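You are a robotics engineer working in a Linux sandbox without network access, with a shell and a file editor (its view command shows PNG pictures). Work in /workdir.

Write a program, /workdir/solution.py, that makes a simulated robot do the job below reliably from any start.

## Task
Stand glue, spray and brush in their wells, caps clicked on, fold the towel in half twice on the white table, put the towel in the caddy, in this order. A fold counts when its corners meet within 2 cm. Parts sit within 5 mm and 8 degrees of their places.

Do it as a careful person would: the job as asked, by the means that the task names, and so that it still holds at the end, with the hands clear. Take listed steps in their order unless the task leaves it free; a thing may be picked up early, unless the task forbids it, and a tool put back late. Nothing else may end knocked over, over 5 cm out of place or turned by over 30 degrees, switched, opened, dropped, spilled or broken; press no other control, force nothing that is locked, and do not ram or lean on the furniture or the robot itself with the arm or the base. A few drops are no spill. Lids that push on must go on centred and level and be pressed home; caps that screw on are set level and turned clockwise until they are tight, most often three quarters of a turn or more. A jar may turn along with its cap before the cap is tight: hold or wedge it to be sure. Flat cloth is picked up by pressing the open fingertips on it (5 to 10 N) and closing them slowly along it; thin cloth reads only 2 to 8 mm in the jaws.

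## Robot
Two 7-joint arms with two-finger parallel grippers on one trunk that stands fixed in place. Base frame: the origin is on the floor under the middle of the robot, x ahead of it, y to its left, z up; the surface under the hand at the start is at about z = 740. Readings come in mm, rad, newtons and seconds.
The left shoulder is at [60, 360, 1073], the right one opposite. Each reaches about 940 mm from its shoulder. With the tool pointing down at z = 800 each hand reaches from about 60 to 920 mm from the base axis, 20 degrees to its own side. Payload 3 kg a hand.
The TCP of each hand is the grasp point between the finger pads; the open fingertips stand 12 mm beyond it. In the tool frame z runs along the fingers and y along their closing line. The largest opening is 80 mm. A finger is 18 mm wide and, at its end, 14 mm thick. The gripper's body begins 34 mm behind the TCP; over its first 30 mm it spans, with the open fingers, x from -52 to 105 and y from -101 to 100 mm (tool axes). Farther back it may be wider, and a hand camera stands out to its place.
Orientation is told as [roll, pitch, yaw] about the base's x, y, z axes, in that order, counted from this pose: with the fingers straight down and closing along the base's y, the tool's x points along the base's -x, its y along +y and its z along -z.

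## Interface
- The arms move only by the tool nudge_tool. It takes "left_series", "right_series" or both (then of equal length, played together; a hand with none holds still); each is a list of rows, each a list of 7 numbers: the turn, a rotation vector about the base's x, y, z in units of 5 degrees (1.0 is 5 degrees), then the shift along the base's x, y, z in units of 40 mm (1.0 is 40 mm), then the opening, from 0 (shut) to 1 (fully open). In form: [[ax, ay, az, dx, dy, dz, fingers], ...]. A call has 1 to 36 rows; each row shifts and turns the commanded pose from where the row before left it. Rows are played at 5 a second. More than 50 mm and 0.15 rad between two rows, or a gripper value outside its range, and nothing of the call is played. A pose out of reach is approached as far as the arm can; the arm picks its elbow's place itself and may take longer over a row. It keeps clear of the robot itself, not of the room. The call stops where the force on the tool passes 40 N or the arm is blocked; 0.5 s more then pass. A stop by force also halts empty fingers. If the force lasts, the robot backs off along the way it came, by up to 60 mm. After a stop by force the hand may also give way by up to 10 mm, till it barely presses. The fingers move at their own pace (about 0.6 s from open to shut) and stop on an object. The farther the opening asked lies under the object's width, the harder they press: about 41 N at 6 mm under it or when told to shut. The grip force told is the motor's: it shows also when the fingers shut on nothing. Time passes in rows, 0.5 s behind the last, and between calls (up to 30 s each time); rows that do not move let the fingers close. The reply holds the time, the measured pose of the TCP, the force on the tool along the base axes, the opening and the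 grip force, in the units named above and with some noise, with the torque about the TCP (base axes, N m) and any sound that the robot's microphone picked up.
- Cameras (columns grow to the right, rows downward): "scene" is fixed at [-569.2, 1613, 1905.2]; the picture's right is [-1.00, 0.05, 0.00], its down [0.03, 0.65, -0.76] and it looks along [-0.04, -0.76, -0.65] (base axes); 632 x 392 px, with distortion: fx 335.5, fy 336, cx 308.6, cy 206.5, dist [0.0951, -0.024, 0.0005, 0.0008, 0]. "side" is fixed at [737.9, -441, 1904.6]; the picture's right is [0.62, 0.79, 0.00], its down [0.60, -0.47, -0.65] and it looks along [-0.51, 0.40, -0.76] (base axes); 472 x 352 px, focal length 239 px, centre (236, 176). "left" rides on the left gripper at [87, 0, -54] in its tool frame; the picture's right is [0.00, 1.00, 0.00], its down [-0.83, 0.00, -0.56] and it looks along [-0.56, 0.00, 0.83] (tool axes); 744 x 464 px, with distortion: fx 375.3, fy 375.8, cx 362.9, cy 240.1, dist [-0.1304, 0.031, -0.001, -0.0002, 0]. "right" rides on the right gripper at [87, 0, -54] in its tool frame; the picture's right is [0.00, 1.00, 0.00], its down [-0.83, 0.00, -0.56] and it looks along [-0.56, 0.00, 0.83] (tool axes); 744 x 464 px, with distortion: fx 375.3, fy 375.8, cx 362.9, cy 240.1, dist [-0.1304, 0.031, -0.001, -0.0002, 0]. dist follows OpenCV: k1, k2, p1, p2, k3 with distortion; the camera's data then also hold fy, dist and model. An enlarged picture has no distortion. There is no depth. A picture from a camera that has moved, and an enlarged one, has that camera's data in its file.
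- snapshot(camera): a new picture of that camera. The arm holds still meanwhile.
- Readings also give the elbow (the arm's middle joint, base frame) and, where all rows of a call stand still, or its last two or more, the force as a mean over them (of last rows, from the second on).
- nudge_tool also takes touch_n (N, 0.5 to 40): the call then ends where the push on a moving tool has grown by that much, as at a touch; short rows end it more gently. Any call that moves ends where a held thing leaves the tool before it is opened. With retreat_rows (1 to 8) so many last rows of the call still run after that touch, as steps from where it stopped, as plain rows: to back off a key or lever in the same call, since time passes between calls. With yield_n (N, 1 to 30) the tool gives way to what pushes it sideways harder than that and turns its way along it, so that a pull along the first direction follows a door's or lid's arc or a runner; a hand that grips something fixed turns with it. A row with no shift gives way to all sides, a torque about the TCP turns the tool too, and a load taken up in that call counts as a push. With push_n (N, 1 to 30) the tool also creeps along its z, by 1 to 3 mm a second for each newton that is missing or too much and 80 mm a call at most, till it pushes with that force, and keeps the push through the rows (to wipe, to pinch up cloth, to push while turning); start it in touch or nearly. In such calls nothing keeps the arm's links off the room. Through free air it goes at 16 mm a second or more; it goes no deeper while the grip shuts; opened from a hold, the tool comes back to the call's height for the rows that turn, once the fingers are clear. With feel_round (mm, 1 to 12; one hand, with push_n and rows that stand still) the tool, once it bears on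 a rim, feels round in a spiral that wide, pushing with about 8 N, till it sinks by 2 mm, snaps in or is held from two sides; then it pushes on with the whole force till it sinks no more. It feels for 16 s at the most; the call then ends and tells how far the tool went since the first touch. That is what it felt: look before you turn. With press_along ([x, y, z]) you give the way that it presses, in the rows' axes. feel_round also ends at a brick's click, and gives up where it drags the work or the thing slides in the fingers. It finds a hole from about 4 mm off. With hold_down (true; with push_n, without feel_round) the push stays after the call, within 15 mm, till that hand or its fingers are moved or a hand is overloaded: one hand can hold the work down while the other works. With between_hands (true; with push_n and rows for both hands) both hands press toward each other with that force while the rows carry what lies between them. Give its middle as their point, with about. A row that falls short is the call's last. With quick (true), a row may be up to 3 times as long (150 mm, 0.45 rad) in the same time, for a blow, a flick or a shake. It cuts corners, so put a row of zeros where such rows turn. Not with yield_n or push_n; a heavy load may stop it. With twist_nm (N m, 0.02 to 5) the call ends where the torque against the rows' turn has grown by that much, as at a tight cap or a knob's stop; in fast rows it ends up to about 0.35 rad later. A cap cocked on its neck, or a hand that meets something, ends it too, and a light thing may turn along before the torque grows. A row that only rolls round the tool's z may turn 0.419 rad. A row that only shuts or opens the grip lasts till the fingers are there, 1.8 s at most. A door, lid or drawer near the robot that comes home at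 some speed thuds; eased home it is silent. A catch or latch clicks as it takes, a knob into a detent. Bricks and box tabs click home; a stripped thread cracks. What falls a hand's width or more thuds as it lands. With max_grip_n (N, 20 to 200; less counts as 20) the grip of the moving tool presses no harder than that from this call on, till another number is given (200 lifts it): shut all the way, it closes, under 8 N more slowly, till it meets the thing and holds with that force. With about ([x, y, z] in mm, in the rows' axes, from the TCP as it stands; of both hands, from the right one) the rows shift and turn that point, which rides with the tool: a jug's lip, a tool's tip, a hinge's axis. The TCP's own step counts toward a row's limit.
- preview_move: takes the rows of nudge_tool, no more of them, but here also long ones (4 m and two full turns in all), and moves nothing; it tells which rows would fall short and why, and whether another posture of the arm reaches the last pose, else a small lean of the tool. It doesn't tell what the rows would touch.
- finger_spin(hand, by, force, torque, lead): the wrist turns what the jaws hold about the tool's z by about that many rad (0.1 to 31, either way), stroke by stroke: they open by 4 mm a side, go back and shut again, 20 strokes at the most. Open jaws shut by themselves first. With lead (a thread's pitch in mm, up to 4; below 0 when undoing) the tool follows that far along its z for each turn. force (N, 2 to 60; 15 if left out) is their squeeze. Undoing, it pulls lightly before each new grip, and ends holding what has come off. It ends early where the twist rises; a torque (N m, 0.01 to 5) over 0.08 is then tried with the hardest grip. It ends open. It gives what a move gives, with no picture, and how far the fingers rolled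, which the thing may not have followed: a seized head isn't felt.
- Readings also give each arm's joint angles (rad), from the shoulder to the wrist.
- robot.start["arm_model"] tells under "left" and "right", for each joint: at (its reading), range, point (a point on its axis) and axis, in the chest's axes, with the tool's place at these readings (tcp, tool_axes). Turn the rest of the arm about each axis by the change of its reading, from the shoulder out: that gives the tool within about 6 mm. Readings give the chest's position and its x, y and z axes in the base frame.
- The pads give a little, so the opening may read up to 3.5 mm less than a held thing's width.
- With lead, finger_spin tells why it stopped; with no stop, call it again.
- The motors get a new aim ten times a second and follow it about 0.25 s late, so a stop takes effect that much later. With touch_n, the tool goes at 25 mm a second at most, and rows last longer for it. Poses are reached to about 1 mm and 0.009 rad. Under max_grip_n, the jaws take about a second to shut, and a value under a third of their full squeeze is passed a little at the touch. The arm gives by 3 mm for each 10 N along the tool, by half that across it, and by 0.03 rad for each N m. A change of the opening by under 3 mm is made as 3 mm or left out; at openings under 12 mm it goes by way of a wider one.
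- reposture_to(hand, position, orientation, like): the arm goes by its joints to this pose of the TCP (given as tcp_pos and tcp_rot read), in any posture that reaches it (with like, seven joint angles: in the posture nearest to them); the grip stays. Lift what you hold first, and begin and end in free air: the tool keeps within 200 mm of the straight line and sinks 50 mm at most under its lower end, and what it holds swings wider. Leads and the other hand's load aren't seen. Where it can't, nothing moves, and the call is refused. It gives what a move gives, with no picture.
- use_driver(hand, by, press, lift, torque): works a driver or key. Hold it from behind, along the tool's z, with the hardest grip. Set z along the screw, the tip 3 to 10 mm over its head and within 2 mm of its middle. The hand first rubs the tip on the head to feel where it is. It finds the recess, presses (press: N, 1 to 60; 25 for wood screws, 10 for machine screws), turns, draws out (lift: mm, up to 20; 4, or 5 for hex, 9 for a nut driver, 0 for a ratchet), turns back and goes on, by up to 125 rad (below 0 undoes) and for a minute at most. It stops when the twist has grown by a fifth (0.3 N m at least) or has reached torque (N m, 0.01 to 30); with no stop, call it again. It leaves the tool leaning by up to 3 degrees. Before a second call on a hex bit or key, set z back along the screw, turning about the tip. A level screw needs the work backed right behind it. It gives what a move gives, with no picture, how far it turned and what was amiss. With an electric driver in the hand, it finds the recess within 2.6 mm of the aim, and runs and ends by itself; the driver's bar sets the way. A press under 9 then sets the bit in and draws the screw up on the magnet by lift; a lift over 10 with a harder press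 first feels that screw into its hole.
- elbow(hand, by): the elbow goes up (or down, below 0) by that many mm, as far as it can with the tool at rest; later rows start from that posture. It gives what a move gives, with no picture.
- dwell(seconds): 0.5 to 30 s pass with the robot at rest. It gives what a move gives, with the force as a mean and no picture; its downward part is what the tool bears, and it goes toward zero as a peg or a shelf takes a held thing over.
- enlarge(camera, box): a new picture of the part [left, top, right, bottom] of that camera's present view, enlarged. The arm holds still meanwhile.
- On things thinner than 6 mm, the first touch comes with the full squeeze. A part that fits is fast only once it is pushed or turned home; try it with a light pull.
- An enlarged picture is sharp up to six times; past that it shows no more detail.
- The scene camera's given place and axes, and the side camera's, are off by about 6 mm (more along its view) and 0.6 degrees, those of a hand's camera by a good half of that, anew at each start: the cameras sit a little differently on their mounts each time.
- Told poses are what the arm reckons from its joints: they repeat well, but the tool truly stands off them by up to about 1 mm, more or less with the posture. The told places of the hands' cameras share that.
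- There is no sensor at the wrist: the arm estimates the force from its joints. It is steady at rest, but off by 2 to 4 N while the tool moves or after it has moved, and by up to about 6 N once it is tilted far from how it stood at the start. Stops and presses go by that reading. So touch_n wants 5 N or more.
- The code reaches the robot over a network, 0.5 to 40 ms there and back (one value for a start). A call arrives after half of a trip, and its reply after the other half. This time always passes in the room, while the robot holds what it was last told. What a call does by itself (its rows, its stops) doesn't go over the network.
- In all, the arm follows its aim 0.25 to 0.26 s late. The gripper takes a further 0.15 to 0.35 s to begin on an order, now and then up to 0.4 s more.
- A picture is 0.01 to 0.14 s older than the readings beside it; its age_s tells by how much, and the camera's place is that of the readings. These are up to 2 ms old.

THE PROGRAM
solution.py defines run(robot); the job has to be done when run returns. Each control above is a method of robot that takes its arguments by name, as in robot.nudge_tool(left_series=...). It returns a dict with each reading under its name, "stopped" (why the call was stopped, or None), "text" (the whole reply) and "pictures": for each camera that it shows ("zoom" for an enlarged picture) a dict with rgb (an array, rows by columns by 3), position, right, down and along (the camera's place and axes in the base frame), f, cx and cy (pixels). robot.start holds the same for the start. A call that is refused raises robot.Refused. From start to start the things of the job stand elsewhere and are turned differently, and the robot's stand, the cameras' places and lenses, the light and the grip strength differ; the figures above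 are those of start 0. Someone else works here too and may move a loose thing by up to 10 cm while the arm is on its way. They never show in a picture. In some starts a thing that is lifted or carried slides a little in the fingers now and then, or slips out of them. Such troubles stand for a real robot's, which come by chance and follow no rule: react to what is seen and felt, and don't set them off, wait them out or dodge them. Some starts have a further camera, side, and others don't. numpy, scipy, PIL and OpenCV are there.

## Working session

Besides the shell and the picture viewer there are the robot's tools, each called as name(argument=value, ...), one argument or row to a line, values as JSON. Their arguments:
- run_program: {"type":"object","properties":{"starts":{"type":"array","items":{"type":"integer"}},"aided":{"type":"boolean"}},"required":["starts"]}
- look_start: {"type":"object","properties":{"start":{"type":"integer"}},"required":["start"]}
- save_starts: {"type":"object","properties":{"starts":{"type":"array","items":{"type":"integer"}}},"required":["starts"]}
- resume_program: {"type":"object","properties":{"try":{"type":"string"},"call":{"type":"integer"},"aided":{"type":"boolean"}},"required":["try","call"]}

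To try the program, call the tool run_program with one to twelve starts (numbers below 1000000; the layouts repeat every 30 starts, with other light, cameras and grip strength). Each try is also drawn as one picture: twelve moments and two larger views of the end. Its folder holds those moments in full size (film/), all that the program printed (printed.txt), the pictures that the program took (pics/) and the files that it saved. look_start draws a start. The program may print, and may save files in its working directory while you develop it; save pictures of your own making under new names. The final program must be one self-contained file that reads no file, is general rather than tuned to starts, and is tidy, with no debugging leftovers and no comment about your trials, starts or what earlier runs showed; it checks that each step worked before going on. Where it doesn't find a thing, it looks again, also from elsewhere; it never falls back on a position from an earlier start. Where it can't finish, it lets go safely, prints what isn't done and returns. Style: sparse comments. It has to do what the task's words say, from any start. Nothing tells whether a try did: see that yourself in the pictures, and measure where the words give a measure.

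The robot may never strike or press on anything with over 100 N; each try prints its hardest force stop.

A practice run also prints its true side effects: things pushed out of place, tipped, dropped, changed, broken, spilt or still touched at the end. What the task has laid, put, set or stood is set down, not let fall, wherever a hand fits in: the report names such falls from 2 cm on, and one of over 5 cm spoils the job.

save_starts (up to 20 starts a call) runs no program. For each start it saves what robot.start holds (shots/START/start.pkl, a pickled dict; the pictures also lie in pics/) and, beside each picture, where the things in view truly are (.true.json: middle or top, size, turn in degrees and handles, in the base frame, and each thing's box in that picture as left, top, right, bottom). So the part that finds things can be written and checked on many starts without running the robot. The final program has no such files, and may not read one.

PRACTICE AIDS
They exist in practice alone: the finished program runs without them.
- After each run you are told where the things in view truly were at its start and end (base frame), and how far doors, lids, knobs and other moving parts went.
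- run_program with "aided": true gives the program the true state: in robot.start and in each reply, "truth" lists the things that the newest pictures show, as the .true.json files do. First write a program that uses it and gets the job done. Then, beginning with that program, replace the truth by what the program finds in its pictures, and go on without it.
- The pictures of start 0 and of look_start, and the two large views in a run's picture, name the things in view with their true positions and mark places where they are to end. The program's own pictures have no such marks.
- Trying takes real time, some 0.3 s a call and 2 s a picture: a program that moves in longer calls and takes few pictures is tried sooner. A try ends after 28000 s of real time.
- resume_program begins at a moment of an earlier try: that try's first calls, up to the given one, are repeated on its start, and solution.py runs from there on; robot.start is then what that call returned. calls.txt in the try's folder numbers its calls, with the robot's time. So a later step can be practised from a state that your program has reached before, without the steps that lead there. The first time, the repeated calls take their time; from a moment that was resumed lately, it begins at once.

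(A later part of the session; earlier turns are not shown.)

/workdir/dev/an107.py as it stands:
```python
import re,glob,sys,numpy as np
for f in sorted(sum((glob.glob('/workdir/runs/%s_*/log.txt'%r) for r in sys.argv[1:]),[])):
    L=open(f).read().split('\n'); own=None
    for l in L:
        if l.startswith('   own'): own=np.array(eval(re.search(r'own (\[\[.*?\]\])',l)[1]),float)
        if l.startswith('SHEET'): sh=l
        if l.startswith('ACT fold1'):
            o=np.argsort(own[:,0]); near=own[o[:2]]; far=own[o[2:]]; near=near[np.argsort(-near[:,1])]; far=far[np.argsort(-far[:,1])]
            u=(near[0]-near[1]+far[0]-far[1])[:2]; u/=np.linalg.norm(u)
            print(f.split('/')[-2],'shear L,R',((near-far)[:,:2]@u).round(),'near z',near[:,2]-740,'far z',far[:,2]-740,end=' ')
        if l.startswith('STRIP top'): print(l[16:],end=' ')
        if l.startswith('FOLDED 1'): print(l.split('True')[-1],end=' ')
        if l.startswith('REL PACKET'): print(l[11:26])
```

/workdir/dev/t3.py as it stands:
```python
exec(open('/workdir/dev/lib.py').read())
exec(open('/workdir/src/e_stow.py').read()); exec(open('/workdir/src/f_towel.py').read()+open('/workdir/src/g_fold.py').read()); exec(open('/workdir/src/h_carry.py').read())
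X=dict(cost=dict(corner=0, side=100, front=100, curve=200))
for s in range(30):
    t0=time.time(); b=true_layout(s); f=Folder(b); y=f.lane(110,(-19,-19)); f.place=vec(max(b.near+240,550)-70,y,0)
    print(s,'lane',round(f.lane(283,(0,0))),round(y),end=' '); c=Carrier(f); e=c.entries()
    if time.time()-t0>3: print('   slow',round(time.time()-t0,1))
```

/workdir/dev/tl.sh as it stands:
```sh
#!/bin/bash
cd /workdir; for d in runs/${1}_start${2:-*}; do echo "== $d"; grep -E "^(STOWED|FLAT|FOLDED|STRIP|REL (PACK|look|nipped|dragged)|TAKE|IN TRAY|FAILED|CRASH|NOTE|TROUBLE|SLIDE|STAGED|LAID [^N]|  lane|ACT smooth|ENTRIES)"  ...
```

```bash
cd /workdir && W=170 bash dev/tl.sh 107 | cut -c1-170 | head -230
```

```text
== runs/107_start30
TROUBLE the left hand was stopped on its way: stopped in row 6 (left hand): the held thing left the tool; the commanded pose is now the measured one
STOWED at call 199 197.2
FLAT at call 260 327.8
  lane -180 [[-90.0, 0.0, -25.0], [90.0, 0.0, 45.0]] beyond 35
STRIP top-bottom [[3, -5, 4], [-2, -2, 5]]
FOLDED 1 at call 279 True True [159. 319.] 0.503 [6. 5. 3. 2.]
TAKE up [[6, 14, 6], [5, 15, 1], [8, 22, 7], [8, 22, 4]] [3.8, 4.2] [-2, -1]
  lane -93 [[-82.0, -17.0, -26.0], [76.0, -13.0, 47.0]] beyond 35
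REL PACKET spread 11 / 13 [[1, 4, 2], [-1, -3, 4], [-1, 2, 8], [9, -2, 1]] [29.7, 30.1]
FOLDED 2 at call 304 True True [162. 162.] 0.257 [4. 7. 4. 3.]
REL look spread 11 / 13 [[1, 4, 2], [-1, -3, 4], [-1, 2, 8], [9, -2, 1]] [80.1, 80.1]
ENTRIES [(260, [208.0, -218.0], 1, 0), (493, [-208.0, -218.0], -1, 0)]
SLIDE right 23 23 [180.   0.   0.] [7. 0. 0.]
REL look spread 9 / 12 [[0, -3, 3], [0, 4, 4], [0, -1, 8], [-8, 1, 1]] [80.1, 80.1]
STAGED at call 329
REL nipped spread 10 / 11 [[0, -3, 3], [0, 4, 5], [0, -1, 9], [-8, 1, 1]] [4.5, 80.1]
REL dragged spread 13 / 14 [[2, -4, 8], [4, 4, 10], [-2, 4, 14], [-6, -4, 5]] [4.5, 80.1]
REL look spread 13 / 13 [[0, -1, 7], [2, 6, 8], [0, 1, 14], [-8, -2, 5]] [79.8, 80.1]
SLIDE left 2 2 [-60.   0.   0.] [-53.   0.   0.]
REL look spread 42 / 42 [[-10, -8, 6], [10, 10, 5], [13, 8, 10], [-24, -12, 5]] [79.8, 80.1]
IN TRAY [171. 174.] 0.272 [18. 17. 17.  4.] 477.9
FAILED its folds have shifted
== runs/107_start31
STOWED at call 176 179.6
FLAT at call 237 305.5
  lane -161 [[-90.0, 0.0, -25.0], [90.0, 0.0, 45.0]] beyond 35
STRIP top-bottom [[0, -4, 6], [1, -1, 1]]
FOLDED 1 at call 256 True True [160. 318.] 0.503 [7. 3. 4. 6.]
TAKE up [[7, 17, 3], [7, 17, 1], [7, 18, 6], [7, 18, 1]] [4.2, 4.2] [-1, 0]
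  lane -133 [[-82.0, -17.0, -26.0], [76.0, -13.0, 47.0]] beyond 35
REL PACKET spread 7 / 11 [[6, 0, 1], [0, 1, 11], [0, 0, 9], [-2, 0, 8]] [30.4, 30.4]
FOLDED 2 at call 280 True True [160. 162.] 0.257 [5. 3. 5. 4.]
REL look spread 7 / 11 [[6, 0, 1], [0, 1, 11], [0, 0, 9], [-2, 0, 8]] [79.8, 80.2]
ENTRIES [(338, [-250.0, -55.0], -1, 0), (359, [-215.0, 45.0], -1, 0), (1126, [-208.0, -218.0], -1, 0), (2853, [208.0, -218.0], 1, 0)]
SLIDE left 23 23 [-150.    0.    0.] [19.  0.  0.]
REL look spread 8 / 10 [[-6, 0, 1], [0, 0, 9], [0, 0, 8], [2, -1, 6]] [79.8, 80.2]
STAGED at call 318
REL nipped spread 8 / 11 [[-7, 0, 1], [0, 0, 9], [0, 0, 8], [1, -1, 6]] [3.4, 80.2]
REL dragged spread 9 / 12 [[-2, -7, 5], [0, 1, 14], [0, 2, 12], [3, -1, 12]] [3.4, 80.2]
REL look spread 9 / 12 [[-2, -7, 5], [0, 1, 13], [0, 2, 12], [4, -1, 12]] [79.8, 80.2]
SLIDE left 3 3 [-30.   0.   0.] [-28.   0.   0.]
REL look spread 16 / 17 [[-13, 2, 5], [2, -4, 11], [0, 0, 11], [0, 0, 9]] [79.8, 80.2]
IN TRAY [162. 165.] 0.257 [10.  6.  3.  8.] 465.8
== runs/107_start32
NOTE no well
TROUBLE the well is no longer where it was seen
NOTE no well
TROUBLE the well is no longer where it was seen
FAILED the caddy could not be measured
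== runs/107_start33
STOWED at call 187 184.0
FLAT at call 244 304.1
  lane -261 [[-90.0, 0.0, -25.0], [90.0, 0.0, 45.0]] beyond 35
STRIP top-bottom [[0, 3, 5], [0, -2, 2]]
FOLDED 1 at call 263 True True [158. 319.] 0.502 [3. 6. 3. 3.]
TAKE up [[4, 21, 3], [5, 20, 1], [6, 19, 5], [6, 18, 1]] [3.7, 4.8] [2, 1]
  lane -242 [[-82.0, -17.0, -26.0], [76.0, -13.0, 47.0]] beyond 35
REL PACKET spread 14 / 14 [[3, 6, 3], [-2, -6, 6], [2, 0, 1], [-4, 0, 9]] [29.6, 29.6]
FOLDED 2 at call 288 True True [162. 164.] 0.261 [7. 8. 4. 6.]
REL look spread 14 / 14 [[3, 6, 3], [-2, -6, 6], [2, 0, 1], [-4, 0, 9]] [79.9, 79.9]
ENTRIES [(192, [208.0, -218.0], 1, 0), (988, [-208.0, -218.0], -1, 0)]
SLIDE right 23 23 [120.   0.   0.] [-54.   0.   0.]
REL look spread 14 / 14 [[-2, -8, 4], [2, 6, 6], [-2, 0, 1], [4, 0, 9]] [79.9, 79.9]
STAGED at call 325
REL nipped spread 14 / 14 [[-2, -8, 3], [2, 6, 6], [-2, 0, 1], [4, 0, 9]] [4.4, 79.9]
REL dragged spread 11 / 12 [[-4, -2, 11], [2, 6, 12], [-2, -2, 5], [4, 2, 14]] [4.4, 79.9]
REL look spread 12 / 12 [[-3, -4, 11], [3, 6, 11], [-3, -2, 5], [5, 2, 13]] [79.6, 79.9]
SLIDE right 3 3 [60.  0.  0.] [65.  0.  0.]
REL look spread 34 / 34 [[2, -4, 7], [-2, 4, 6], [-14, -4, 5], [18, 6, 7]] [79.6, 79.9]
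SLIDE right 2 2 [60.  0.  0.] [63.  0.  0.]
REL look spread 41 / 41 [[2, -4, 6], [-2, 4, 5], [-16, -4, 5], [24, 8, 5]] [79.6, 79.9]
IN TRAY [159. 174.] 0.258 [23.  5. 13. 12.] 496.5
FAILED its folds have shifted
== runs/107_start34
NOTE felt 0.2
STOWED at call 183 208.8
FLAT at call 310 474.8
  lane -280 [[-90.0, 0.0, -25.0], [90.0, 0.0, 45.0]] beyond 35
STRIP top-bottom [[12, -15, 22], [-1, -2, 4]]
FOLDED 1 at call 329 True True [158. 320.] 0.502 [7. 4. 5. 2.]
TAKE up [[9, 15, 3], [10, 13, 1], [5, 22, 23], [5, 22, 1]] [2.6, 4.2] [0, -1]
TAKE up [[7, 16, 4], [10, 13, 1], [5, 21, 23], [4, 21, 1]] [2.3, 4.2] [-1, 0]
TAKE up [[5, 17, 3], [7, 18, 1], [1, 24, 23], [-1, 27, 1]] [4.2, 4.2] [0, 0]
  lane -223 [[-82.0, -17.0, -26.0], [76.0, -13.0, 47.0]] beyond 35
REL PACKET spread 6 / 10 [[2, 2, 6], [2, -2, 1], [-3, 2, 9], [-2, -4, 8]] [30.2, 29.9]
FOLDED 2 at call 369 True True [160. 162.] 0.255 [4. 3. 5. 3.]
REL look spread 6 / 10 [[2, 2, 6], [2, -2, 1], [-3, 2, 9], [-2, -4, 8]] [79.8, 80.1]
ENTRIES [(486, [215.0, 45.0], 1, 0), (679, [250.0, -55.0], 1, 0), (1814, [208.0, -218.0], 1, 0), (2340, [-215.0, 45.0], -1, 0)]
SLIDE left 23 23 [-30.   0.   0.] [-204.    0.    0.]
REL look spread 6 / 12 [[-2, -2, 8], [-2, 2, 1], [3, -2, 11], [2, 2, 9]] [79.8, 80.1]
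STAGED at call 397
REL nipped spread 6 / 12 [[-2, -2, 8], [-2, 1, 1], [2, -1, 12], [2, 3, 10]] [4.7, 80.1]
REL dragged spread 10 / 17 [[-2, 2, 14], [-3, 2, 5], [6, -2, 19], [2, -3, 16]] [4.4, 80.1]
REL look spread 6 / 14 [[-2, 2, 12], [-2, 2, 5], [4, -2, 18], [2, -3, 13]] [80.1, 80.1]
SLIDE right 2 2 [60.  0.  0.] [65.  0.  0.]
REL look spread 30 / 30 [[-2, 7, 9], [-2, 8, 5], [6, -21, 8], [2, -7, 5]] [80.1, 80.1]
IN TRAY [164. 165.] 0.26 [17. 14.  6.  5.] 667.0
== runs/107_start35
NOTE felt -0.8
NOTE slid [ -8. -14.   0.] 9
NOTE felt 28.8
NOTE felt 28.8
NOTE felt 28.3
FAILED the caddy could not be measured
== runs/107_start36
STOWED at call 176 176.8
NOTE lost
ACT smooth
ACT smooth
FLAT at call 322 463.7
  lane -190 [[-90.0, 0.0, -25.0], [90.0, 0.0, 45.0]] beyond 35
STRIP top-bottom [[1, -9, 9], [3, -8, 2]]
FOLDED 1 at call 341 True True [160. 323.] 0.502 [9. 9. 2. 6.]
TAKE up [[6, 22, 3], [6, 20, 1], [1, 27, 12], [4, 22, 4]] [4.0, 4.0] [0, -1]
  lane -193 [[-82.0, -17.0, -26.0], [76.0, -13.0, 47.0]] beyond 35
REL PACKET spread 29 / 29 [[-1, -1, 1], [21, 9, 3], [1, 1, 6], [-2, -8, 3]] [29.5, 29.9]
FOLDED 2 at call 367 True True [162. 165.] 0.258 [8. 9. 5. 6.]
REL look spread 29 / 29 [[-1, -1, 1], [21, 9, 3], [1, 1, 6], [-2, -8, 3]] [79.9, 79.6]
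ENTRIES [(191, [-250.0, -55.0], -1, 0), (379, [-208.0, -218.0], -1, 12), (2546, [250.0, -55.0], 1, 0), (2915, [215.0, 45.0], 1, 0)]
SLIDE right 23 23 [0. 0. 0.] [129.   0.   0.]
REL look spread 29 / 29 [[1, -3, 1], [-20, 8, 3], [-1, -1, 6], [8, 1, 3]] [79.9, 79.6]
STAGED at call 393
REL nipped spread 29 / 29 [[2, -4, 1], [-20, 7, 3], [-2, 0, 8], [8, 0, 3]] [4.0, 79.6]
REL dragged spread 30 / 30 [[2, -4, 5], [-19, -12, 8], [-2, 4, 12], [5, 6, 7]] [4.0, 79.6]
REL look spread 30 / 30 [[2, -3, 5], [-18, -12, 8], [-2, 3, 11], [6, 6, 7]] [79.6, 79.6]
IN TRAY [167. 176.] 0.264 [15. 15. 11. 16.] 594.3
FAILED its folds have shifted
== runs/107_start37
TROUBLE the left hand was stopped on its way: stopped in row 8 (left hand): the held thing left the tool; the commanded pose is now the measured one
NOTE draw out glue cap
NOTE draw out glue cap
NOTE draw out glue cap
NOTE draw out glue cap
NOTE draw out glue cap
NOTE slid [-4. -4. -2.] 13
NOTE felt 18.7
NOTE felt 19.1
NOTE felt 18.9
NOTE slid [-5. -4. -3.] 12
NOTE felt 19.5
NOTE slid [ 2.  2. -5.] 4
NOTE felt -4.1
STOWED at call 436 520.2
FAILED the towel could not be spread out
== runs/107_start38
NOTE felt 27.5
NOTE slid [ 1. 15.  4.] 10
NOTE felt 3.3
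NOTE felt 0.6
NOTE slid [-0.  0. -7.] 2
STOWED at call 271 281.9
NOTE lost
FLAT at call 476 704.3
  lane -268 [[-90.0, 0.0, -25.0], [90.0, 0.0, 45.0]] beyond 35
STRIP top-bottom [[1, 4, 4], [17, 11, 14]]
FOLDED 1 at call 495 True True [160. 319.] 0.5 [5. 2. 5. 5.]
TAKE up [[-2, 37, 9], [5, 19, 1], [6, 22, 4], [5, 22, 1]] [3.4, 3.8] [-2, 2]
  lane -183 [[-82.0, -17.0, -26.0], [76.0, -13.0, 47.0]] beyond 35
REL PACKET spread 33 / 34 [[4, 2, 1], [-4, -2, 3], [-4, 2, 5], [28, -8, 14]] [30.4, 29.8]
FOLDED 2 at call 521 True True [160. 166.] 0.26 [6. 8. 6. 3.]
REL look spread 33 / 34 [[4, 2, 1], [-4, -2, 3], [-4, 2, 5], [28, -8, 14]] [80.0, 80.0]
ENTRIES []
FAILED the towel could not be brought into the tray
== runs/107_start39
NOTE felt 11.6
NOTE felt -0.2
NOTE felt -0.4
STOWED at call 187 206.2
ACT smooth
FLAT at call 253 339.7
  lane -70 [[-90.0, 0.0, -25.0], [90.0, 0.0, 45.0]] beyond 35
STRIP top-bottom [[1, 0, 9], [8, 12, 6]]
FOLDED 1 at call 272 True True [159. 317.] 0.498 [4. 5. 2. 3.]
TAKE up [[9, 18, 7], [9, 18, 1], [-1, 27, 11], [0, 25, 2]] [3.8, 4.2] [-2, 1]
  lane -33 [[-82.0, -17.0, -26.0], [76.0, -13.0, 47.0]] beyond 35
REL PACKET spread 18 / 18 [[7, 8, 1], [6, -4, 8], [-9, 0, 5], [-6, 0, 1]] [29.8, 30.1]
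FAILED the right hand was stopped on its way: out of reach
== runs/107_start40
STOWED at call 177 176.2
FLAT at call 219 253.9
  lane -130 [[-90.0, 0.0, -25.0], [90.0, 0.0, 45.0]] beyond 35
STRIP top-bottom [[1, -9, 3], [2, 1, 2]]
FOLDED 1 at call 238 True True [159. 319.] 0.502 [5. 4. 4. 5.]
TAKE up [[0, 23, 3], [1, 22, 1], [2, 19, 3], [3, 20, 1]] [3.0, 3.5] [-1, 0]
TAKE up [[-4, 27, 2], [-2, 25, 1], [2, 17, 3], [2, 19, 1]] [3.8, 3.5] [0, 0]
  lane -63 [[-82.0, -17.0, -26.0], [76.0, -13.0, 47.0]] beyond 35
REL PACKET spread 14 / 14 [[0, -1, 2], [-2, -3, 3], [0, 1, 6], [10, 2, 1]] [29.7, 29.7]
FOLDED 2 at call 271 True True [159. 159.] 0.249 [4. 3. 4. 8.]
REL look spread 14 / 14 [[0, -1, 2], [-2, -3, 3], [0, 1, 6], [10, 2, 1]] [79.7, 79.9]
ENTRIES [(772, [-215.0, 45.0], -1, 0), (1380, [215.0, 45.0], 1, 0), (1475, [-250.0, -55.0], -1, 0), (1795, [250.0, -55.0], 1, 0)]
SLIDE left 24 24 [-150.    0.    0.] [8. 0. 0.]
REL look spread 14 / 14 [[0, 0, 2], [3, 0, 3], [0, -2, 6], [-11, 2, 1]] [79.7, 79.9]
STAGED at call 298
REL nipped spread 14 / 14 [[0, 0, 2], [4, 0, 3], [0, -2, 6], [-10, 0, 1]] [4.6, 79.9]
REL dragged spread 15 / 15 [[2, 0, 6], [-2, 4, 7], [-4, 0, 10], [4, -10, 6]] [4.6, 79.9]
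REL look spread 14 / 14 [[-1, -1, 6], [0, 4, 8], [0, 1, 10], [1, -10, 5]] [79.7, 79.9]
SLIDE left 3 3 [-30.   0.   0.] [-19.   0.   0.]
REL look spread 34 / 34 [[1, -6, 5], [-1, 6, 5], [-2, 8, 6], [5, -25, 6]] [79.7, 79.9]
IN TRAY [165. 169.] 0.255 [16. 13. 12.  7.] 401.7
== runs/107_start41
TROUBLE the left hand was stopped on its way: stopped in row 8 (left hand): the held thing left the tool; the commanded pose is now the measured one
NOTE felt 28.7
NOTE felt 28.5
NOTE slid [-4. 13.  2.] 7
NOTE felt 29.6
NOTE slid [-3. 13.  3.] 7
NOTE felt 4.5
STOWED at call 275 344.0
ACT smooth
FLAT at call 437 679.2
  lane -129 [[-90.0, 0.0, -25.0], [90.0, 0.0, 45.0]] beyond 35
STRIP top-bottom [[10, -8, 21], [2, -6, 1]]
FOLDED 1 at call 456 True True [160. 320.] 0.503 [7. 9. 6. 3.]
TAKE up [[8, 18, 2], [8, 16, 1], [-2, 41, 21], [6, 24, 1]] [3.8, 3.8] [-1, -1]
  lane -133 [[-82.0, -17.0, -26.0], [76.0, -13.0, 47.0]] beyond 35
REL PACKET spread 23 / 24 [[0, 4, 3], [20, 4, 1], [-2, -4, 4], [0, -6, 3]] [29.4, 29.4]
FOLDED 2 at call 482 True True [165. 165.] 0.26 [6. 5. 8. 6.]
FAILED the right hand was stopped on its way: stopped in row 10 (right hand): the arm was blocked; the commanded pose is now the measured one
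```

```bash
cd /workdir && python3 dev/t3.py 2>&1 | cut -c1-200; python3 dev/an107.py 107
```

```text
0 lane -172 -85 ENTRIES [(264, [208.0, -218.0], 1, 0), (508, [-208.0, -218.0], -1, 0)]
1 lane -162 -135 ENTRIES [(357, [-250.0, -55.0], -1, 0), (376, [-215.0, 45.0], -1, 0), (1212, [-208.0, -218.0], -1, 0), (2870, [208.0, -218.0], 1, 0)]
2 lane -272 -215 ENTRIES [(666, [215.0, 45.0], 1, 0), (1115, [250.0, -55.0], 1, 0), (2227, [-215.0, 45.0], -1, 0), (2271, [208.0, -218.0], 1, 12)]
3 lane -262 -235 ENTRIES [(201, [208.0, -218.0], 1, 0), (963, [-208.0, -218.0], -1, 0)]
4 lane -282 -225 ENTRIES [(496, [215.0, 45.0], 1, 0), (683, [250.0, -55.0], 1, 0), (1817, [208.0, -218.0], 1, 0), (2374, [-215.0, 45.0], -1, 0)]
5 lane -72 5 ENTRIES [(505, [-215.0, 45.0], -1, 0), (506, [-250.0, -55.0], -1, 0), (2030, [-208.0, -218.0], -1, 0), (2728, [215.0, 45.0], 1, 0)]
6 lane -192 -195 ENTRIES [(206, [-250.0, -55.0], -1, 0), (392, [-208.0, -218.0], -1, 12), (2438, [215.0, 45.0], 1, 0), (2549, [250.0, -55.0], 1, 0)]
7 lane -152 -95 ENTRIES [(572, [-250.0, -55.0], -1, 0), (580, [-215.0, 45.0], -1, 0), (1588, [-208.0, -218.0], -1, 0), (2045, [215.0, 45.0], 1, 12)]
8 lane -272 -185 ENTRIES [(174, [-208.0, -218.0], -1, 0)]
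9 lane -72 -35 ENTRIES [(157, [-250.0, -55.0], -1, 0), (210, [-208.0, -218.0], -1, 0)]
10 lane -132 -65 ENTRIES [(851, [-215.0, 45.0], -1, 0), (1290, [215.0, 45.0], 1, 0), (1533, [-250.0, -55.0], -1, 0), (1760, [250.0, -55.0], 1, 0)]
11 lane -142 -135 ENTRIES [(147, [208.0, -218.0], 1, 0), (424, [250.0, -55.0], 1, 0)]
12 lane -192 -145 ENTRIES [(852, [215.0, 45.0], 1, 0), (1316, [250.0, -55.0], 1, 0), (1792, [-215.0, 45.0], -1, 0), (2438, [-250.0, -55.0], -1, 0)]
13 lane -102 -15 ENTRIES [(55, [208.0, -218.0], 1, 0), (302, [250.0, -55.0], 1, 0)]
14 lane -142 -75 ENTRIES [(214, [-250.0, -55.0], -1, 0), (1041, [-208.0, -218.0], -1, 24)]
15 lane -212 -125 ENTRIES [(160, [-208.0, -218.0], -1, 0), (564, [208.0, -218.0], 1, 0)]
16 lane -212 -215 ENTRIES [(142, [208.0, -218.0], 1, 0), (416, [250.0, -55.0], 1, 0)]
17 lane -262 -205 ENTRIES [(756, [-215.0, 45.0], -1, 12), (1531, [215.0, 45.0], 1, 0), (2284, [250.0, -55.0], 1, 0), (3315, [208.0, -218.0], 1, 0)]
18 lane -242 -185 ENTRIES [(182, [-250.0, -55.0], -1, 0)]
19 lane -122 -65 ENTRIES [(616, [-215.0, 45.0], -1, 0), (1547, [215.0, 45.0], 1, 0), (1659, [-250.0, -55.0], -1, 0), (2250, [250.0, -55.0], 1, 0)]
20 lane -152 -85 ENTRIES [(646, [-215.0, 45.0], -1, 0), (896, [-250.0, -55.0], -1, 0), (2246, [-208.0, -218.0], -1, 0)]
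21 lane -242 -185 ENTRIES [(596, [215.0, 45.0], 1, 0), (1067, [250.0, -55.0], 1, 0), (2269, [208.0, -218.0], 1, 12), (2387, [-215.0, 45.0], -1, 0)]
22 lane -92 -45 ENTRIES [(261, [-250.0, -55.0], -1, 0), (1531, [-208.0, -218.0], -1, 0)]
23 lane -112 -55 ENTRIES [(555, [-250.0, -55.0], -1, 0), (559, [-215.0, 45.0], -1, 0), (1486, [-208.0, -218.0], -1, 0), (2346, [215.0, 45.0], 1, 24)]
24 lane -232 -235 ENTRIES [(113, [208.0, -218.0], 1, 0), (382, [250.0, -55.0], 1, 0)]
25 lane -162 -105 ENTRIES [(302, [215.0, 45.0], 1, 0), (344, [250.0, -55.0], 1, 0), (1484, [208.0, -218.0], 1, 0), (2371, [-215.0, 45.0], -1, 0)]
26 lane -162 -95 ENTRIES [(134, [250.0, -55.0], 1, 0), (305, [215.0, 45.0], 1, 0), (1087, [208.0, -218.0], 1, 0), (2797, [-208.0, -218.0], -1, 0)]
27 lane -232 -175 ENTRIES [(396, [-215.0, 45.0], -1, 0), (717, [-250.0, -55.0], -1, 0), (2258, [215.0, 45.0], 1, 0), (2814, [250.0, -55.0], 1, 0)]
28 lane -182 -115 ENTRIES [(565, [-215.0, 45.0], -1, 0), (1498, [-250.0, -55.0], -1, 0), (2020, [215.0, 45.0], 1, 0), (2579, [250.0, -55.0], 1, 0)]
29 lane -242 -195 ENTRIES [(567, [-215.0, 45.0], -1, 0), (1274, [-250.0, -55.0], -1, 0), (1864, [215.0, 45.0], 1, 0), (2542, [250.0, -55.0], 1, 0)]
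107_start30 shear L,R [ -1. -10.] near z [1. 1.] far z [2. 1.]  [[3, -5, 4], [-2, -2, 5]]  [159. 319.] 0.503 [6. 5. 3. 2.] spread 11 / 13 
107_start31 shear L,R [11.  5.] near z [5. 1.] far z [17.  7.]  [[0, -4, 6], [1, -1, 1]]  [160. 318.] 0.503 [7. 3. 4. 6.] spread 7 / 11 [
107_start33 shear L,R [13. -4.] near z [2. 1.] far z [17.  9.]  [[0, 3, 5], [0, -2, 2]]  [158. 319.] 0.502 [3. 6. 3. 3.] spread 14 / 14 
107_start34 shear L,R [-11. -10.] near z [21.  3.] far z [13.  6.]  [[12, -15, 22], [-1, -2, 4]]  [158. 320.] 0.502 [7. 4. 5. 2.] spread 6 / 10 [
107_start36 shear L,R [-13. -19.] near z [12.  1.] far z [ 5. 16.]  [[1, -9, 9], [3, -8, 2]]  [160. 323.] 0.502 [9. 9. 2. 6.] spread 29 / 29 
107_start38 shear L,R [18. 20.] near z [ 3. 17.] far z [5. 5.]  [[1, 4, 4], [17, 11, 14]]  [160. 319.] 0.5 [5. 2. 5. 5.] spread 33 / 34 
107_start39 shear L,R [ 6. 12.] near z [11.  7.] far z [1. 1.]  [[1, 0, 9], [8, 12, 6]]  [159. 317.] 0.498 [4. 5. 2. 3.] spread 18 / 18 
107_start40 shear L,R [-8. -3.] near z [1. 1.] far z [ 8. 12.]  [[1, -9, 3], [2, 1, 2]]  [159. 319.] 0.502 [5. 4. 4. 5.] spread 14 / 14 
107_start41 shear L,R [ -5. -16.] near z [21.  1.] far z [7. 7.]  [[10, -8, 21], [2, -6, 1]]  [160. 320.] 0.503 [7. 9. 6. 3.] spread 23 / 24 
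```

```bash
cd /workdir && tail -22 runs/107_start39/log.txt | cut -c1-420; echo; tail -22 runs/107_start41/log.txt | cut -c1-420; echo; tail -22 runs/107_start38/log.txt | cut -c1-260; for s in 30 31 33 34 36 40; do grep -E "^STATE" runs/107_start$s/log.txt; echo; done
```

```text
#285 nudge_tool w24.4 t395.8 | L [477.5, 21.4, 928.1] r[0, -18, -90] F[0.6, 0.1, 3.0] w3.8 g23 | R [480.9, -86.4, 930.3] r[0, -19, 90] F[3.0, -0.4, -0.4] w4.2 g20
HANG [3.8, 4.2]
#286 snapshot w0.9 {'camera': 'scene'}
REL hang spread 23 / 25 [[14, 6, 45], [-8, -1, 45], [-4, 1, 29], [4, -1, 30]] [3.8, 4.2]
#287 preview_move w1.5 every row is in reach
  lane -33 [[-82.0, -17.0, -26.0], [76.0, -13.0, 47.0]] beyond 35
#288 nudge_tool w35.0 t404.1 | L [547.9, 20.7, 760.9] r[0, -19, -90] F[1.0, 0.3, 4.1] w3.8 g20 | R [552.0, -86.2, 763.7] r[0, -19, 90] F[0.1, 0.9, 4.5] w4.2 g20
LAID None
#289 snapshot w0.9 {'camera': 'scene'}
REL laid spread 18 / 18 [[6, 8, 1], [6, -2, 7], [-10, 0, 5], [-6, 0, 1]] [3.8, 4.2]
#290 nudge_tool w5.5 t406.1 | L [547.8, 21.2, 759.6] r[0, -19, -90] F[1.8, 0.5, 3.0] w29.8 g0 | R [552.2, -85.8, 764.8] r[0, -19, 90] F[2.0, -0.7, 0.0] w30.1 g0
#291 nudge_tool w2.5 t407.2 | L [557.5, 21.1, 792.6] r[0, -19, -90] F[2.4, 2.5, 1.4] w29.8 g0 | R [561.1, -86.5, 794.6] r[0, -19, 90] F[2.2, 1.4, -1.0] w30.1 g0
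#292 snapshot w0.7 {'camera': 'scene'}
REL PACKET spread 18 / 18 [[7, 8, 1], [6, -4, 8], [-9, 0, 5], [-6, 0, 1]] [29.8, 30.1]
#293 nudge_tool w1.7 t408.5 | L [558.1, 36.5, 887.9] r[0, -19, -90] F[0.2, 1.5, 0.5] w29.8 g0 | R [560.6, -141.6, 889.7] r[0, -19, 90] F[0.4, 1.1, 0.6] w30.1 g0
#294 nudge_tool w1.5 t410.7 | L [428.2, 280.7, 998.4] r[0, 0, -90] F[0.6, -0.4, 1.6] w79.7 g0
#295 nudge_tool w1.4 t412.8 | R [485.1, 13.6, 1065.4] r[0, 22, 90] F[-2.8, -0.2, 3.2] w79.7 g0 elbows [9.0, 383.9, 1394.9] [311.0, -348.9, 1280.9] joints [0.304, -0.424, -0.093, 2.709, -0.061, 0.864, -1.311] [2.854, -0.836, -1.627, 1.689, -0.942, 1.829, -0.246] !! right hand out of reach, approached as far as the arm can: row 6 (row 6: joint 1 at its end (1 is at the shoulder); short by 14.0 mm and 0.035 rad)
#296 nudge_tool w0.9 t414.1 | R [487.4, 12.9, 1096.0] r[0, 22, 90] F[-1.5, -1.0, 0.6] w79.7 g0
FAILED the right hand was stopped on its way: out of reach
#297 nudge_tool w0.6 t415.0 | L [427.7, 281.0, 998.2] r[0, 0, -90] F[0.5, 2.1, -0.2] w79.7 g0 | R [487.6, 12.8, 1095.9] r[0, 22, 90] F[-1.4, -1.1, 0.6] w79.7 g0
#298 nudge_tool w1.6 t417.9 | L [330.2, 559.8, 1019.6] r[0, 0, 0] F[1.0, 0.1, -0.3] w79.7 g0
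#299 nudge_tool w2.1 t421.5 | R [327.1, -559.6, 1019.0] r[0, 0, 0] F[-0.1, 1.8, 1.2] w79.7 g0

#473 nudge_tool w26.3 t742.5 | L [550.7, -80.1, 760.7] r[0, -19, -90] F[0.2, -2.6, 2.7] w3.5 g20 | R [549.7, -186.4, 762.3] r[0, -19, 90] F[-0.6, 1.2, 1.2] w3.5 g21
LAID None
#474 snapshot w0.8 {'camera': 'scene'}
REL laid spread 22 / 22 [[-2, 2, 3], [18, 2, 1], [2, -2, 4], [-2, -8, 3]] [3.5, 3.5]
#475 nudge_tool w3.2 t743.6 | L [550.9, -78.4, 759.6] r[0, -19, -90] F[1.2, 0.4, 0.8] w29.4 g0 | R [549.9, -187.2, 762.3] r[0, -19, 90] F[-1.1, -2.7, 0.0] w29.4 g0
#476 nudge_tool w2.7 t744.8 | L [561.7, -78.5, 791.9] r[0, -19, -90] F[0.5, -0.2, 0.1] w29.4 g0 | R [560.0, -186.8, 794.5] r[0, -19, 90] F[-2.6, -1.4, -0.8] w29.4 g0
#477 snapshot w0.7 {'camera': 'scene'}
REL PACKET spread 23 / 24 [[0, 4, 3], [20, 4, 1], [-2, -4, 4], [0, -6, 3]] [29.4, 29.4]
#478 nudge_tool w0.7 t746.0 | L [561.1, -63.0, 886.6] r[0, -19, -90] F[-0.6, -0.9, -0.5] w29.4 g0 | R [560.0, -241.7, 889.5] r[0, -19, 90] F[-0.9, -1.1, 0.0] w29.4 g0
#479 nudge_tool w1.5 t748.5 | L [431.3, 281.1, 997.9] r[0, 0, -90] F[0.1, 0.3, -0.3] w79.7 g0
#480 nudge_tool w1.0 t750.8 | R [479.9, -77.5, 1073.9] r[0, 25, 90] F[-1.2, 2.1, 0.2] w79.7 g0
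#481 dwell w0.6 t751.8 | L [431.6, 281.2, 997.8] r[0, 0, -90] F[-0.5, -0.1, -0.5] w79.7 g0 | R [480.0, -77.7, 1073.9] r[0, 25, 90] F[-1.2, 2.1, 0.2] w79.7 g0
#482 snapshot w0.8 {'camera': 'right'}
   own [[409, -35, 743], [429, -34, 741], [407, -42, 744], [408, -44, 743]] open 0.26 top 762.0 {}
SHEET 12 area 0.26 [165. 165.] [ 487. -116.] [6. 5. 8. 6.]
FOLDED 2 at call 482 True True [165. 165.] 0.26 [6. 5. 8. 6.]
#483 nudge_tool w2.6 t755.4 | R [454.0, -431.3, 992.3] r[0, 3, 90] F[0.1, 0.8, -0.2] w79.7 g0 !! the right forearm leant on something, up to 58 N / stopped in row 10 (right hand): the arm was blocked; the commanded pose is now the measured one
#484 nudge_tool w0.9 t756.6 | R [453.7, -431.7, 1022.3] r[0, 3, 90] F[-1.2, 0.4, -0.7] w79.7 g0
FAILED the right hand was stopped on its way: stopped in row 10 (right hand): the arm was blocked; the commanded pose is now the measured one
#485 nudge_tool w0.5 t757.3 | L [431.4, 280.8, 997.1] r[0, 0, -90] F[0.5, -0.5, 0.8] w79.7 g0 | R [453.8, -431.5, 1022.2] r[0, 3, 90] F[-1.2, 0.5, -0.6] w79.7 g0
#486 nudge_tool w2.3 t760.3 | L [329.1, 560.6, 1020.5] r[0, 0, 0] F[1.9, -0.4, 0.3] w79.7 g0
#487 nudge_tool w2.6 t763.2 | R [330.3, -559.8, 1019.6] r[0, 0, 0] F[-0.2, 0.5, 0.8] w79.7 g0

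#553 dwell w0.5 t813.8 | L [574.6, 117.0, 1038.4] r[0, 0, -50] F[-0.7, -0.3, 0.2] w80.0 g0 | R [449.7, -480.6, 979.7] r[0, 0, 90] F[-2.2, -0.5, 0.6] w80.0 g0
#554 snapshot w0.9 {'camera': 'left'}
#555 preview_move w0.1 every row is in reach
#556 nudge_tool w1.3 t816.4 | L [665.1, 120.9, 1038.0] r[0, 0, -125] F[-0.9, 1.0, -0.2] w80.0 g0
#557 dwell w1.0 t817.5 | L [665.2, 121.4, 1038.1] r[0, 0, -125] F[-0.4, 0.3, -1.0] w80.0 g0 | R [449.7, -480.8, 979.7] r[0, 0, 90] F[-1.7, 0.1, 0.2] w80.0 g0
#558 snapshot w0.9 {'camera': 'left'}
  caddy 83 106 [626.1  26.9   0.7]
  caddy 36 101 [634.   29.7  -1.3]
#559 nudge_tool w1.5 t820.5 | L [428.6, 278.5, 999.8] r[0, 0, -90] F[-0.6, -0.9, -0.5] w80.0 g0
#560 nudge_tool w1.7 t823.6 | R [513.1, -114.9, 983.9] r[0, 25, 113] F[-1.5, -1.6, 1.1] w80.0 g0
#561 dwell w0.5 t824.6 | L [429.2, 277.6, 999.9] r[0, 0, -90] F[-0.1, 0.9, -0.1] w80.0 g0 | R [513.0, -114.8, 983.9] r[0, 25, 113] F[-1.6, -1.6, 1.1] w80.0 g0
#562 snapshot w0.7 {'camera': 'right'}
   own [[461, -85, 741], [454, -88, 743], [454, -84, 745], [485, -95, 754]] open 0.27 top 764.0 {}
SHEET 15 area 0.26 [159. 164.] [ 534. -164.] [6. 6. 5. 3.]
STATE [ 534. -164.  -46.] local [ -94. -190.] -47
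#563 snapshot w0.7 {'camera': 'scene'}
REL look spread 33 / 34 [[4, 2, 1], [-4, -2, 3], [-4, 2, 5], [28, -8, 14]] [80.0, 80.0]
ENTRIES []
FAILED the towel could not be brought into the tray
#564 nudge_tool w1.6 t826.8 | L [428.7, 278.7, 999.9] r[0, 0, -90] F[-0.7, 0.0, 0.0] w80.0 g0 | R [512.3, -113.5, 983.9] r[0, 25, 113] F[-1.8, 0.2, 1.6] w80.0 g0
#565 nudge_tool w3.0 t830.0 | L [328.7, 561.0, 1020.3] r[0, 0, 0] F[0.2, 0.1, -1.2] w80.0 g0
#566 nudge_tool w3.7 t834.3 | R [330.5, -558.5, 1020.1] r[0, 0, 0] F[-2.2, 1.4, 1.1] w80.0 g0
STATE [493. -81. -45.] local [ -13. -209.] -52
STATE [ 718.  -65. -218.] local [ 212. -220.] 135
STATE [460. 120. 135.] local [-23.  -6.] 128
STATE [475. 122. 139.] local [-7. -6.] 132

STATE [ 492. -122.  -43.] local [-295.  178.] -169
STATE [655.  52. 126.] local [-252.  -56.] 0
STATE [437. 232. 170.] local [23. 12.] 43
STATE [451. 228. 166.] local [11.  3.] 40

STATE [ 487. -230.  -44.] local [  25. -276.] -51
STATE [ 663. -149. -217.] local [ 211. -220.] 136
STATE [398.  43. 137.] local [-27.   6.] 130
STATE [413.  44. 139.] local [-12.   4.] 132
STATE [419.  44. 139.] local [-6.  4.] 132

STATE [ 488. -215.  -43.] local [294. 129.] 54
STATE [ 412. -126. -217.] local [216.  43.] -120
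STATE [398. 117. 392.] local [-24.  -2.] 130
STATE [396. 101. 394.] local [-7. -2.] 131

STATE [ 491. -176.  -44.] local [-282.   31.] -129
STATE [ 580. -150.   84.] local [-247.  -55.] 0
STATE [540. 107. 122.] local [ 4. 10.] 37

STATE [490. -42. -44.] local [-16. 345.] 142
STATE [722. 234. 113.] local [-216.   44.] -60
STATE [507. 292. 208.] local [ 4. 11.] 34
STATE [512. 298. 214.] local [-0.  4.] 40
```

```bash
cd /workdir && sed -n 1,140p src/c_things.py
```

```text
# ---------------------------------------------------------------- the caddy

FLOOR, RIM, BLOCK = 744.0, 762.0, 772.0
WELLS = {"glue": (-70.0, 143.0, 13.5), "spray": (0.0, 143.0, 17.0), "brush": (70.0, 143.0, 10.4)}


def caddy_edges():
    """Points on the caddy's upper edges, their dark-to-bright normals, and which belong to wells."""
    rays = np.array([toward(a) for a in range(0, 360, 9)])
    points = [vec(x, y, BLOCK) + r * rays for x, y, r in WELLS.values()]
    normals = [rays] * 3
    sides = [((-100, 170, BLOCK), (100, 170, BLOCK), 90, 30), ((-100, -107, RIM), (100, -107, RIM), -90, 20)]
    for s, out in ((1, 0), (-1, 180)):
        sides += [((110 * s, 112, BLOCK), (110 * s, 164, BLOCK), out, 10), ((107 * s, -100, RIM), (107 * s, 90, RIM), out, 20)]
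    for a, b, out, count in sides:
        points.append(np.linspace(a, b, count))
        normals.append(np.tile(toward(out), (count, 1)))
    points = np.vstack(points)
    return points, np.vstack(normals), np.arange(len(points)) < 3 * len(rays)


class Caddy:
    """The caddy at x, y (the middle of its tray) and yaw."""

    POINTS, NORMALS, IN_WELL = caddy_edges()

    def __init__(self, pose):
        self.pose, self.origin, self.axes = vec(*pose), at(pose, 0), turn(UP, pose[2])
        self.normals = self.NORMALS @ self.axes.T

    def place(self, local):
        return np.asarray(local, float) @ self.axes.T + self.origin

    def local(self, points):
        return (points - self.origin) @ self.axes

    def well(self, name):
        return self.place((*WELLS[name][:2], FLOOR))

    def level(self, points, margin=0.0):
        """Height of the caddy or the table under the points."""
        x, y, _ = np.moveaxis(self.local(points), -1, 0)
        inside = (abs(x) < 110 + margin) & (abs(y - 30) < 140 + margin)
        return np.select([~inside, y > 106 - margin, np.maximum(abs(x), abs(y)) > 104 - margin], [TABLE, BLOCK, RIM], FLOOR)

    def points(self, view):
        """The edges that show against their background: of a side that faces the camera, that is its foot."""
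        points = self.place(self.POINTS)
        points[~self.IN_WELL & (np.sum((view.eye - points) * self.normals, 1) > 0), 2] = TABLE
        return points

    def contrast(self, view, light, gap):
        """How well the outer edges show, and how well those of the wells do."""
        rise = [view.sample(light, (self.points(view) + d * self.normals)[None], np.nan)[0] for d in (-gap, gap)]
        rise = np.nan_to_num(np.clip(rise[1] - rise[0], -0.2, 0.7))
        return float(rise[~self.IN_WELL].mean()), float(rise[self.IN_WELL].mean())

    def snapped(self, view):
        """The pose nearby that suits this picture best, as a first guess for its edges."""
        light = np.where(view.open, np.log(view.image.mean(2) + 0.05), np.nan).astype(np.float32)
        pose = self.pose
        for gap, steps in ((8, (4, 4, 2)), (4, (2, 2, 1)), (2, (1, 1, 0.5))):
            pose, _ = climb(lambda q: np.dot(Caddy(q).contrast(view, light, gap), (1, 0.3)), pose, steps, 2)
        return Caddy(pose), Caddy(pose).contrast(view, light, 3)

    def observe(self, view, reach, hidden):
        points = self.points(view)
        pixels = view.project(points)
        along = view.project(points + np.cross(UP, self.normals)) - pixels
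        normals = along[:, ::-1] * (1, -1) / (np.linalg.norm(along, axis=1, keepdims=True) + 1e-9)
        normals *= np.sign(np.sum(normals * (view.project(points + self.normals) - pixels), 1))[:, None]
        return normals, *view.edges(pixels, normals, reach, hidden, rising=True)

    def fitted(self, view, hidden, used, moves, reaches):
        """The caddy moved to fit some of its edges, with how many of them fit and how many could."""
        caddy = self
        for reach in reaches:
            normals, edges, found, seen = caddy.observe(view, reach, hidden)

            def misfit(q):
                return np.sum((view.project(Caddy(caddy.pose + q @ moves).points(view)) - edges) * normals, 1)[found & used]

            q = least_squares(lambda q: np.r_[misfit(q), q], np.zeros(len(moves)), loss="soft_l1", f_scale=0.2 * reach).x
            good, caddy = np.sum(abs(misfit(q)) < 1.3), Caddy(caddy.pose + q @ moves)
        log('  caddy', good, np.sum(seen & used), caddy.pose.round(1))  #D
        return caddy, good, np.sum(seen & used)

    def refined(self, view):
        """The caddy as this picture has it, or None if it isn't about here."""
        caddy, good, most = self.snapped(view)[0].fitted(view, None, ~self.IN_WELL, 10 * np.eye(3), (5, 3, 2))
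        return caddy if good > max(30, 0.55 * most) else None

    def centred(self, view, name, hidden):
        """The caddy shifted so that one well fits a close picture, or None if the well isn't there."""
        own = np.arange(len(self.POINTS)) // 40 == list(WELLS).index(name)
        for x, y in sorted(itertools.product((0, -4, 4), repeat=2), key=norm):
            caddy, good, most = Caddy(self.pose + (x, y, 0)).fitted(view, hidden, own, 3 * np.eye(3)[:2], (8, 4, 2))
            if good >= max(10, 0.6 * most):
                return caddy
        return None


def find_caddy(view, last=None):
    """The empty wells tell which way round it stands; once they are taken, its last pose does."""
    chart = Chart((100, -700), (950, 800), 2.0)
    blue = view.sample((view.tones["blue"] & view.open).astype(np.uint8), chart.points(RIM))
    for blob in blobs(cv2.morphologyEx(blue, cv2.MORPH_CLOSE, np.ones((5, 5))), 4000)[:2]:
        middle, _, angle = cv2.minAreaRect(chart.place(outline(blob)).astype(np.float32))
        guesses = [Caddy((*(middle - 30 * toward(yaw + 90)[:2]), yaw)) for yaw in angle + np.arange(0, 360, 90)
                   if last is None or abs(wrap(yaw - last.pose[2])) <= 90]
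        caddy, (outer, wells) = max((guess.snapped(view) for guess in guesses), key=lambda t: sum(t[1]))
        log('  find', round(outer, 2), round(wells, 2), caddy.pose.round())  #D
        if outer > 0.22 and (last or wells > 0.2):
            return caddy
    return None


# ---------------------------------------------------------------- loose things

def drum(radius, low, high):
    return np.array([at(radius * toward(a), z) for z in (low, high) for a in range(0, 360, 10)])


def slab(width, depth, low, high):
    return np.array(list(itertools.product((-width / 2, width / 2), (-depth / 2, depth / 2), (low, high))), float)


# Convex parts stacked along z from the foot; the longest one gives a thing its colour.
PARTS = {
    "glue": [("white", drum(13, 1.4, 8.2)), ("purple", drum(13.35, 8.2, 61.5)), ("white", drum(13, 61.5, 64)),
             ("white", drum(10.6, 64, 77)), ("white", drum(9, 77, 83.5))],
    "spray": [("white", drum(16.5, 1.4, 8)), ("green", drum(16.85, 8, 65.4)), ("white", drum(16.5, 65.4, 70)),
              ("white", drum(13.5, 70, 81.4)), ("white", drum(7, 81.4, 96))],
    "brush": [("red", slab(15, 15.2, 0, 75)), ("red", slab(15.2, 29.6, 75, 86.7)), ("yellow", slab(11.5, 26.5, 86.7, 103))],
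    "glue cap": [("purple", drum(13, 0, 26.8))],
    "spray cap": [("green", drum(16.4, 0, 32))],
}
SHOULDERS = {"glue": 64.0, "spray": 70.0}
```

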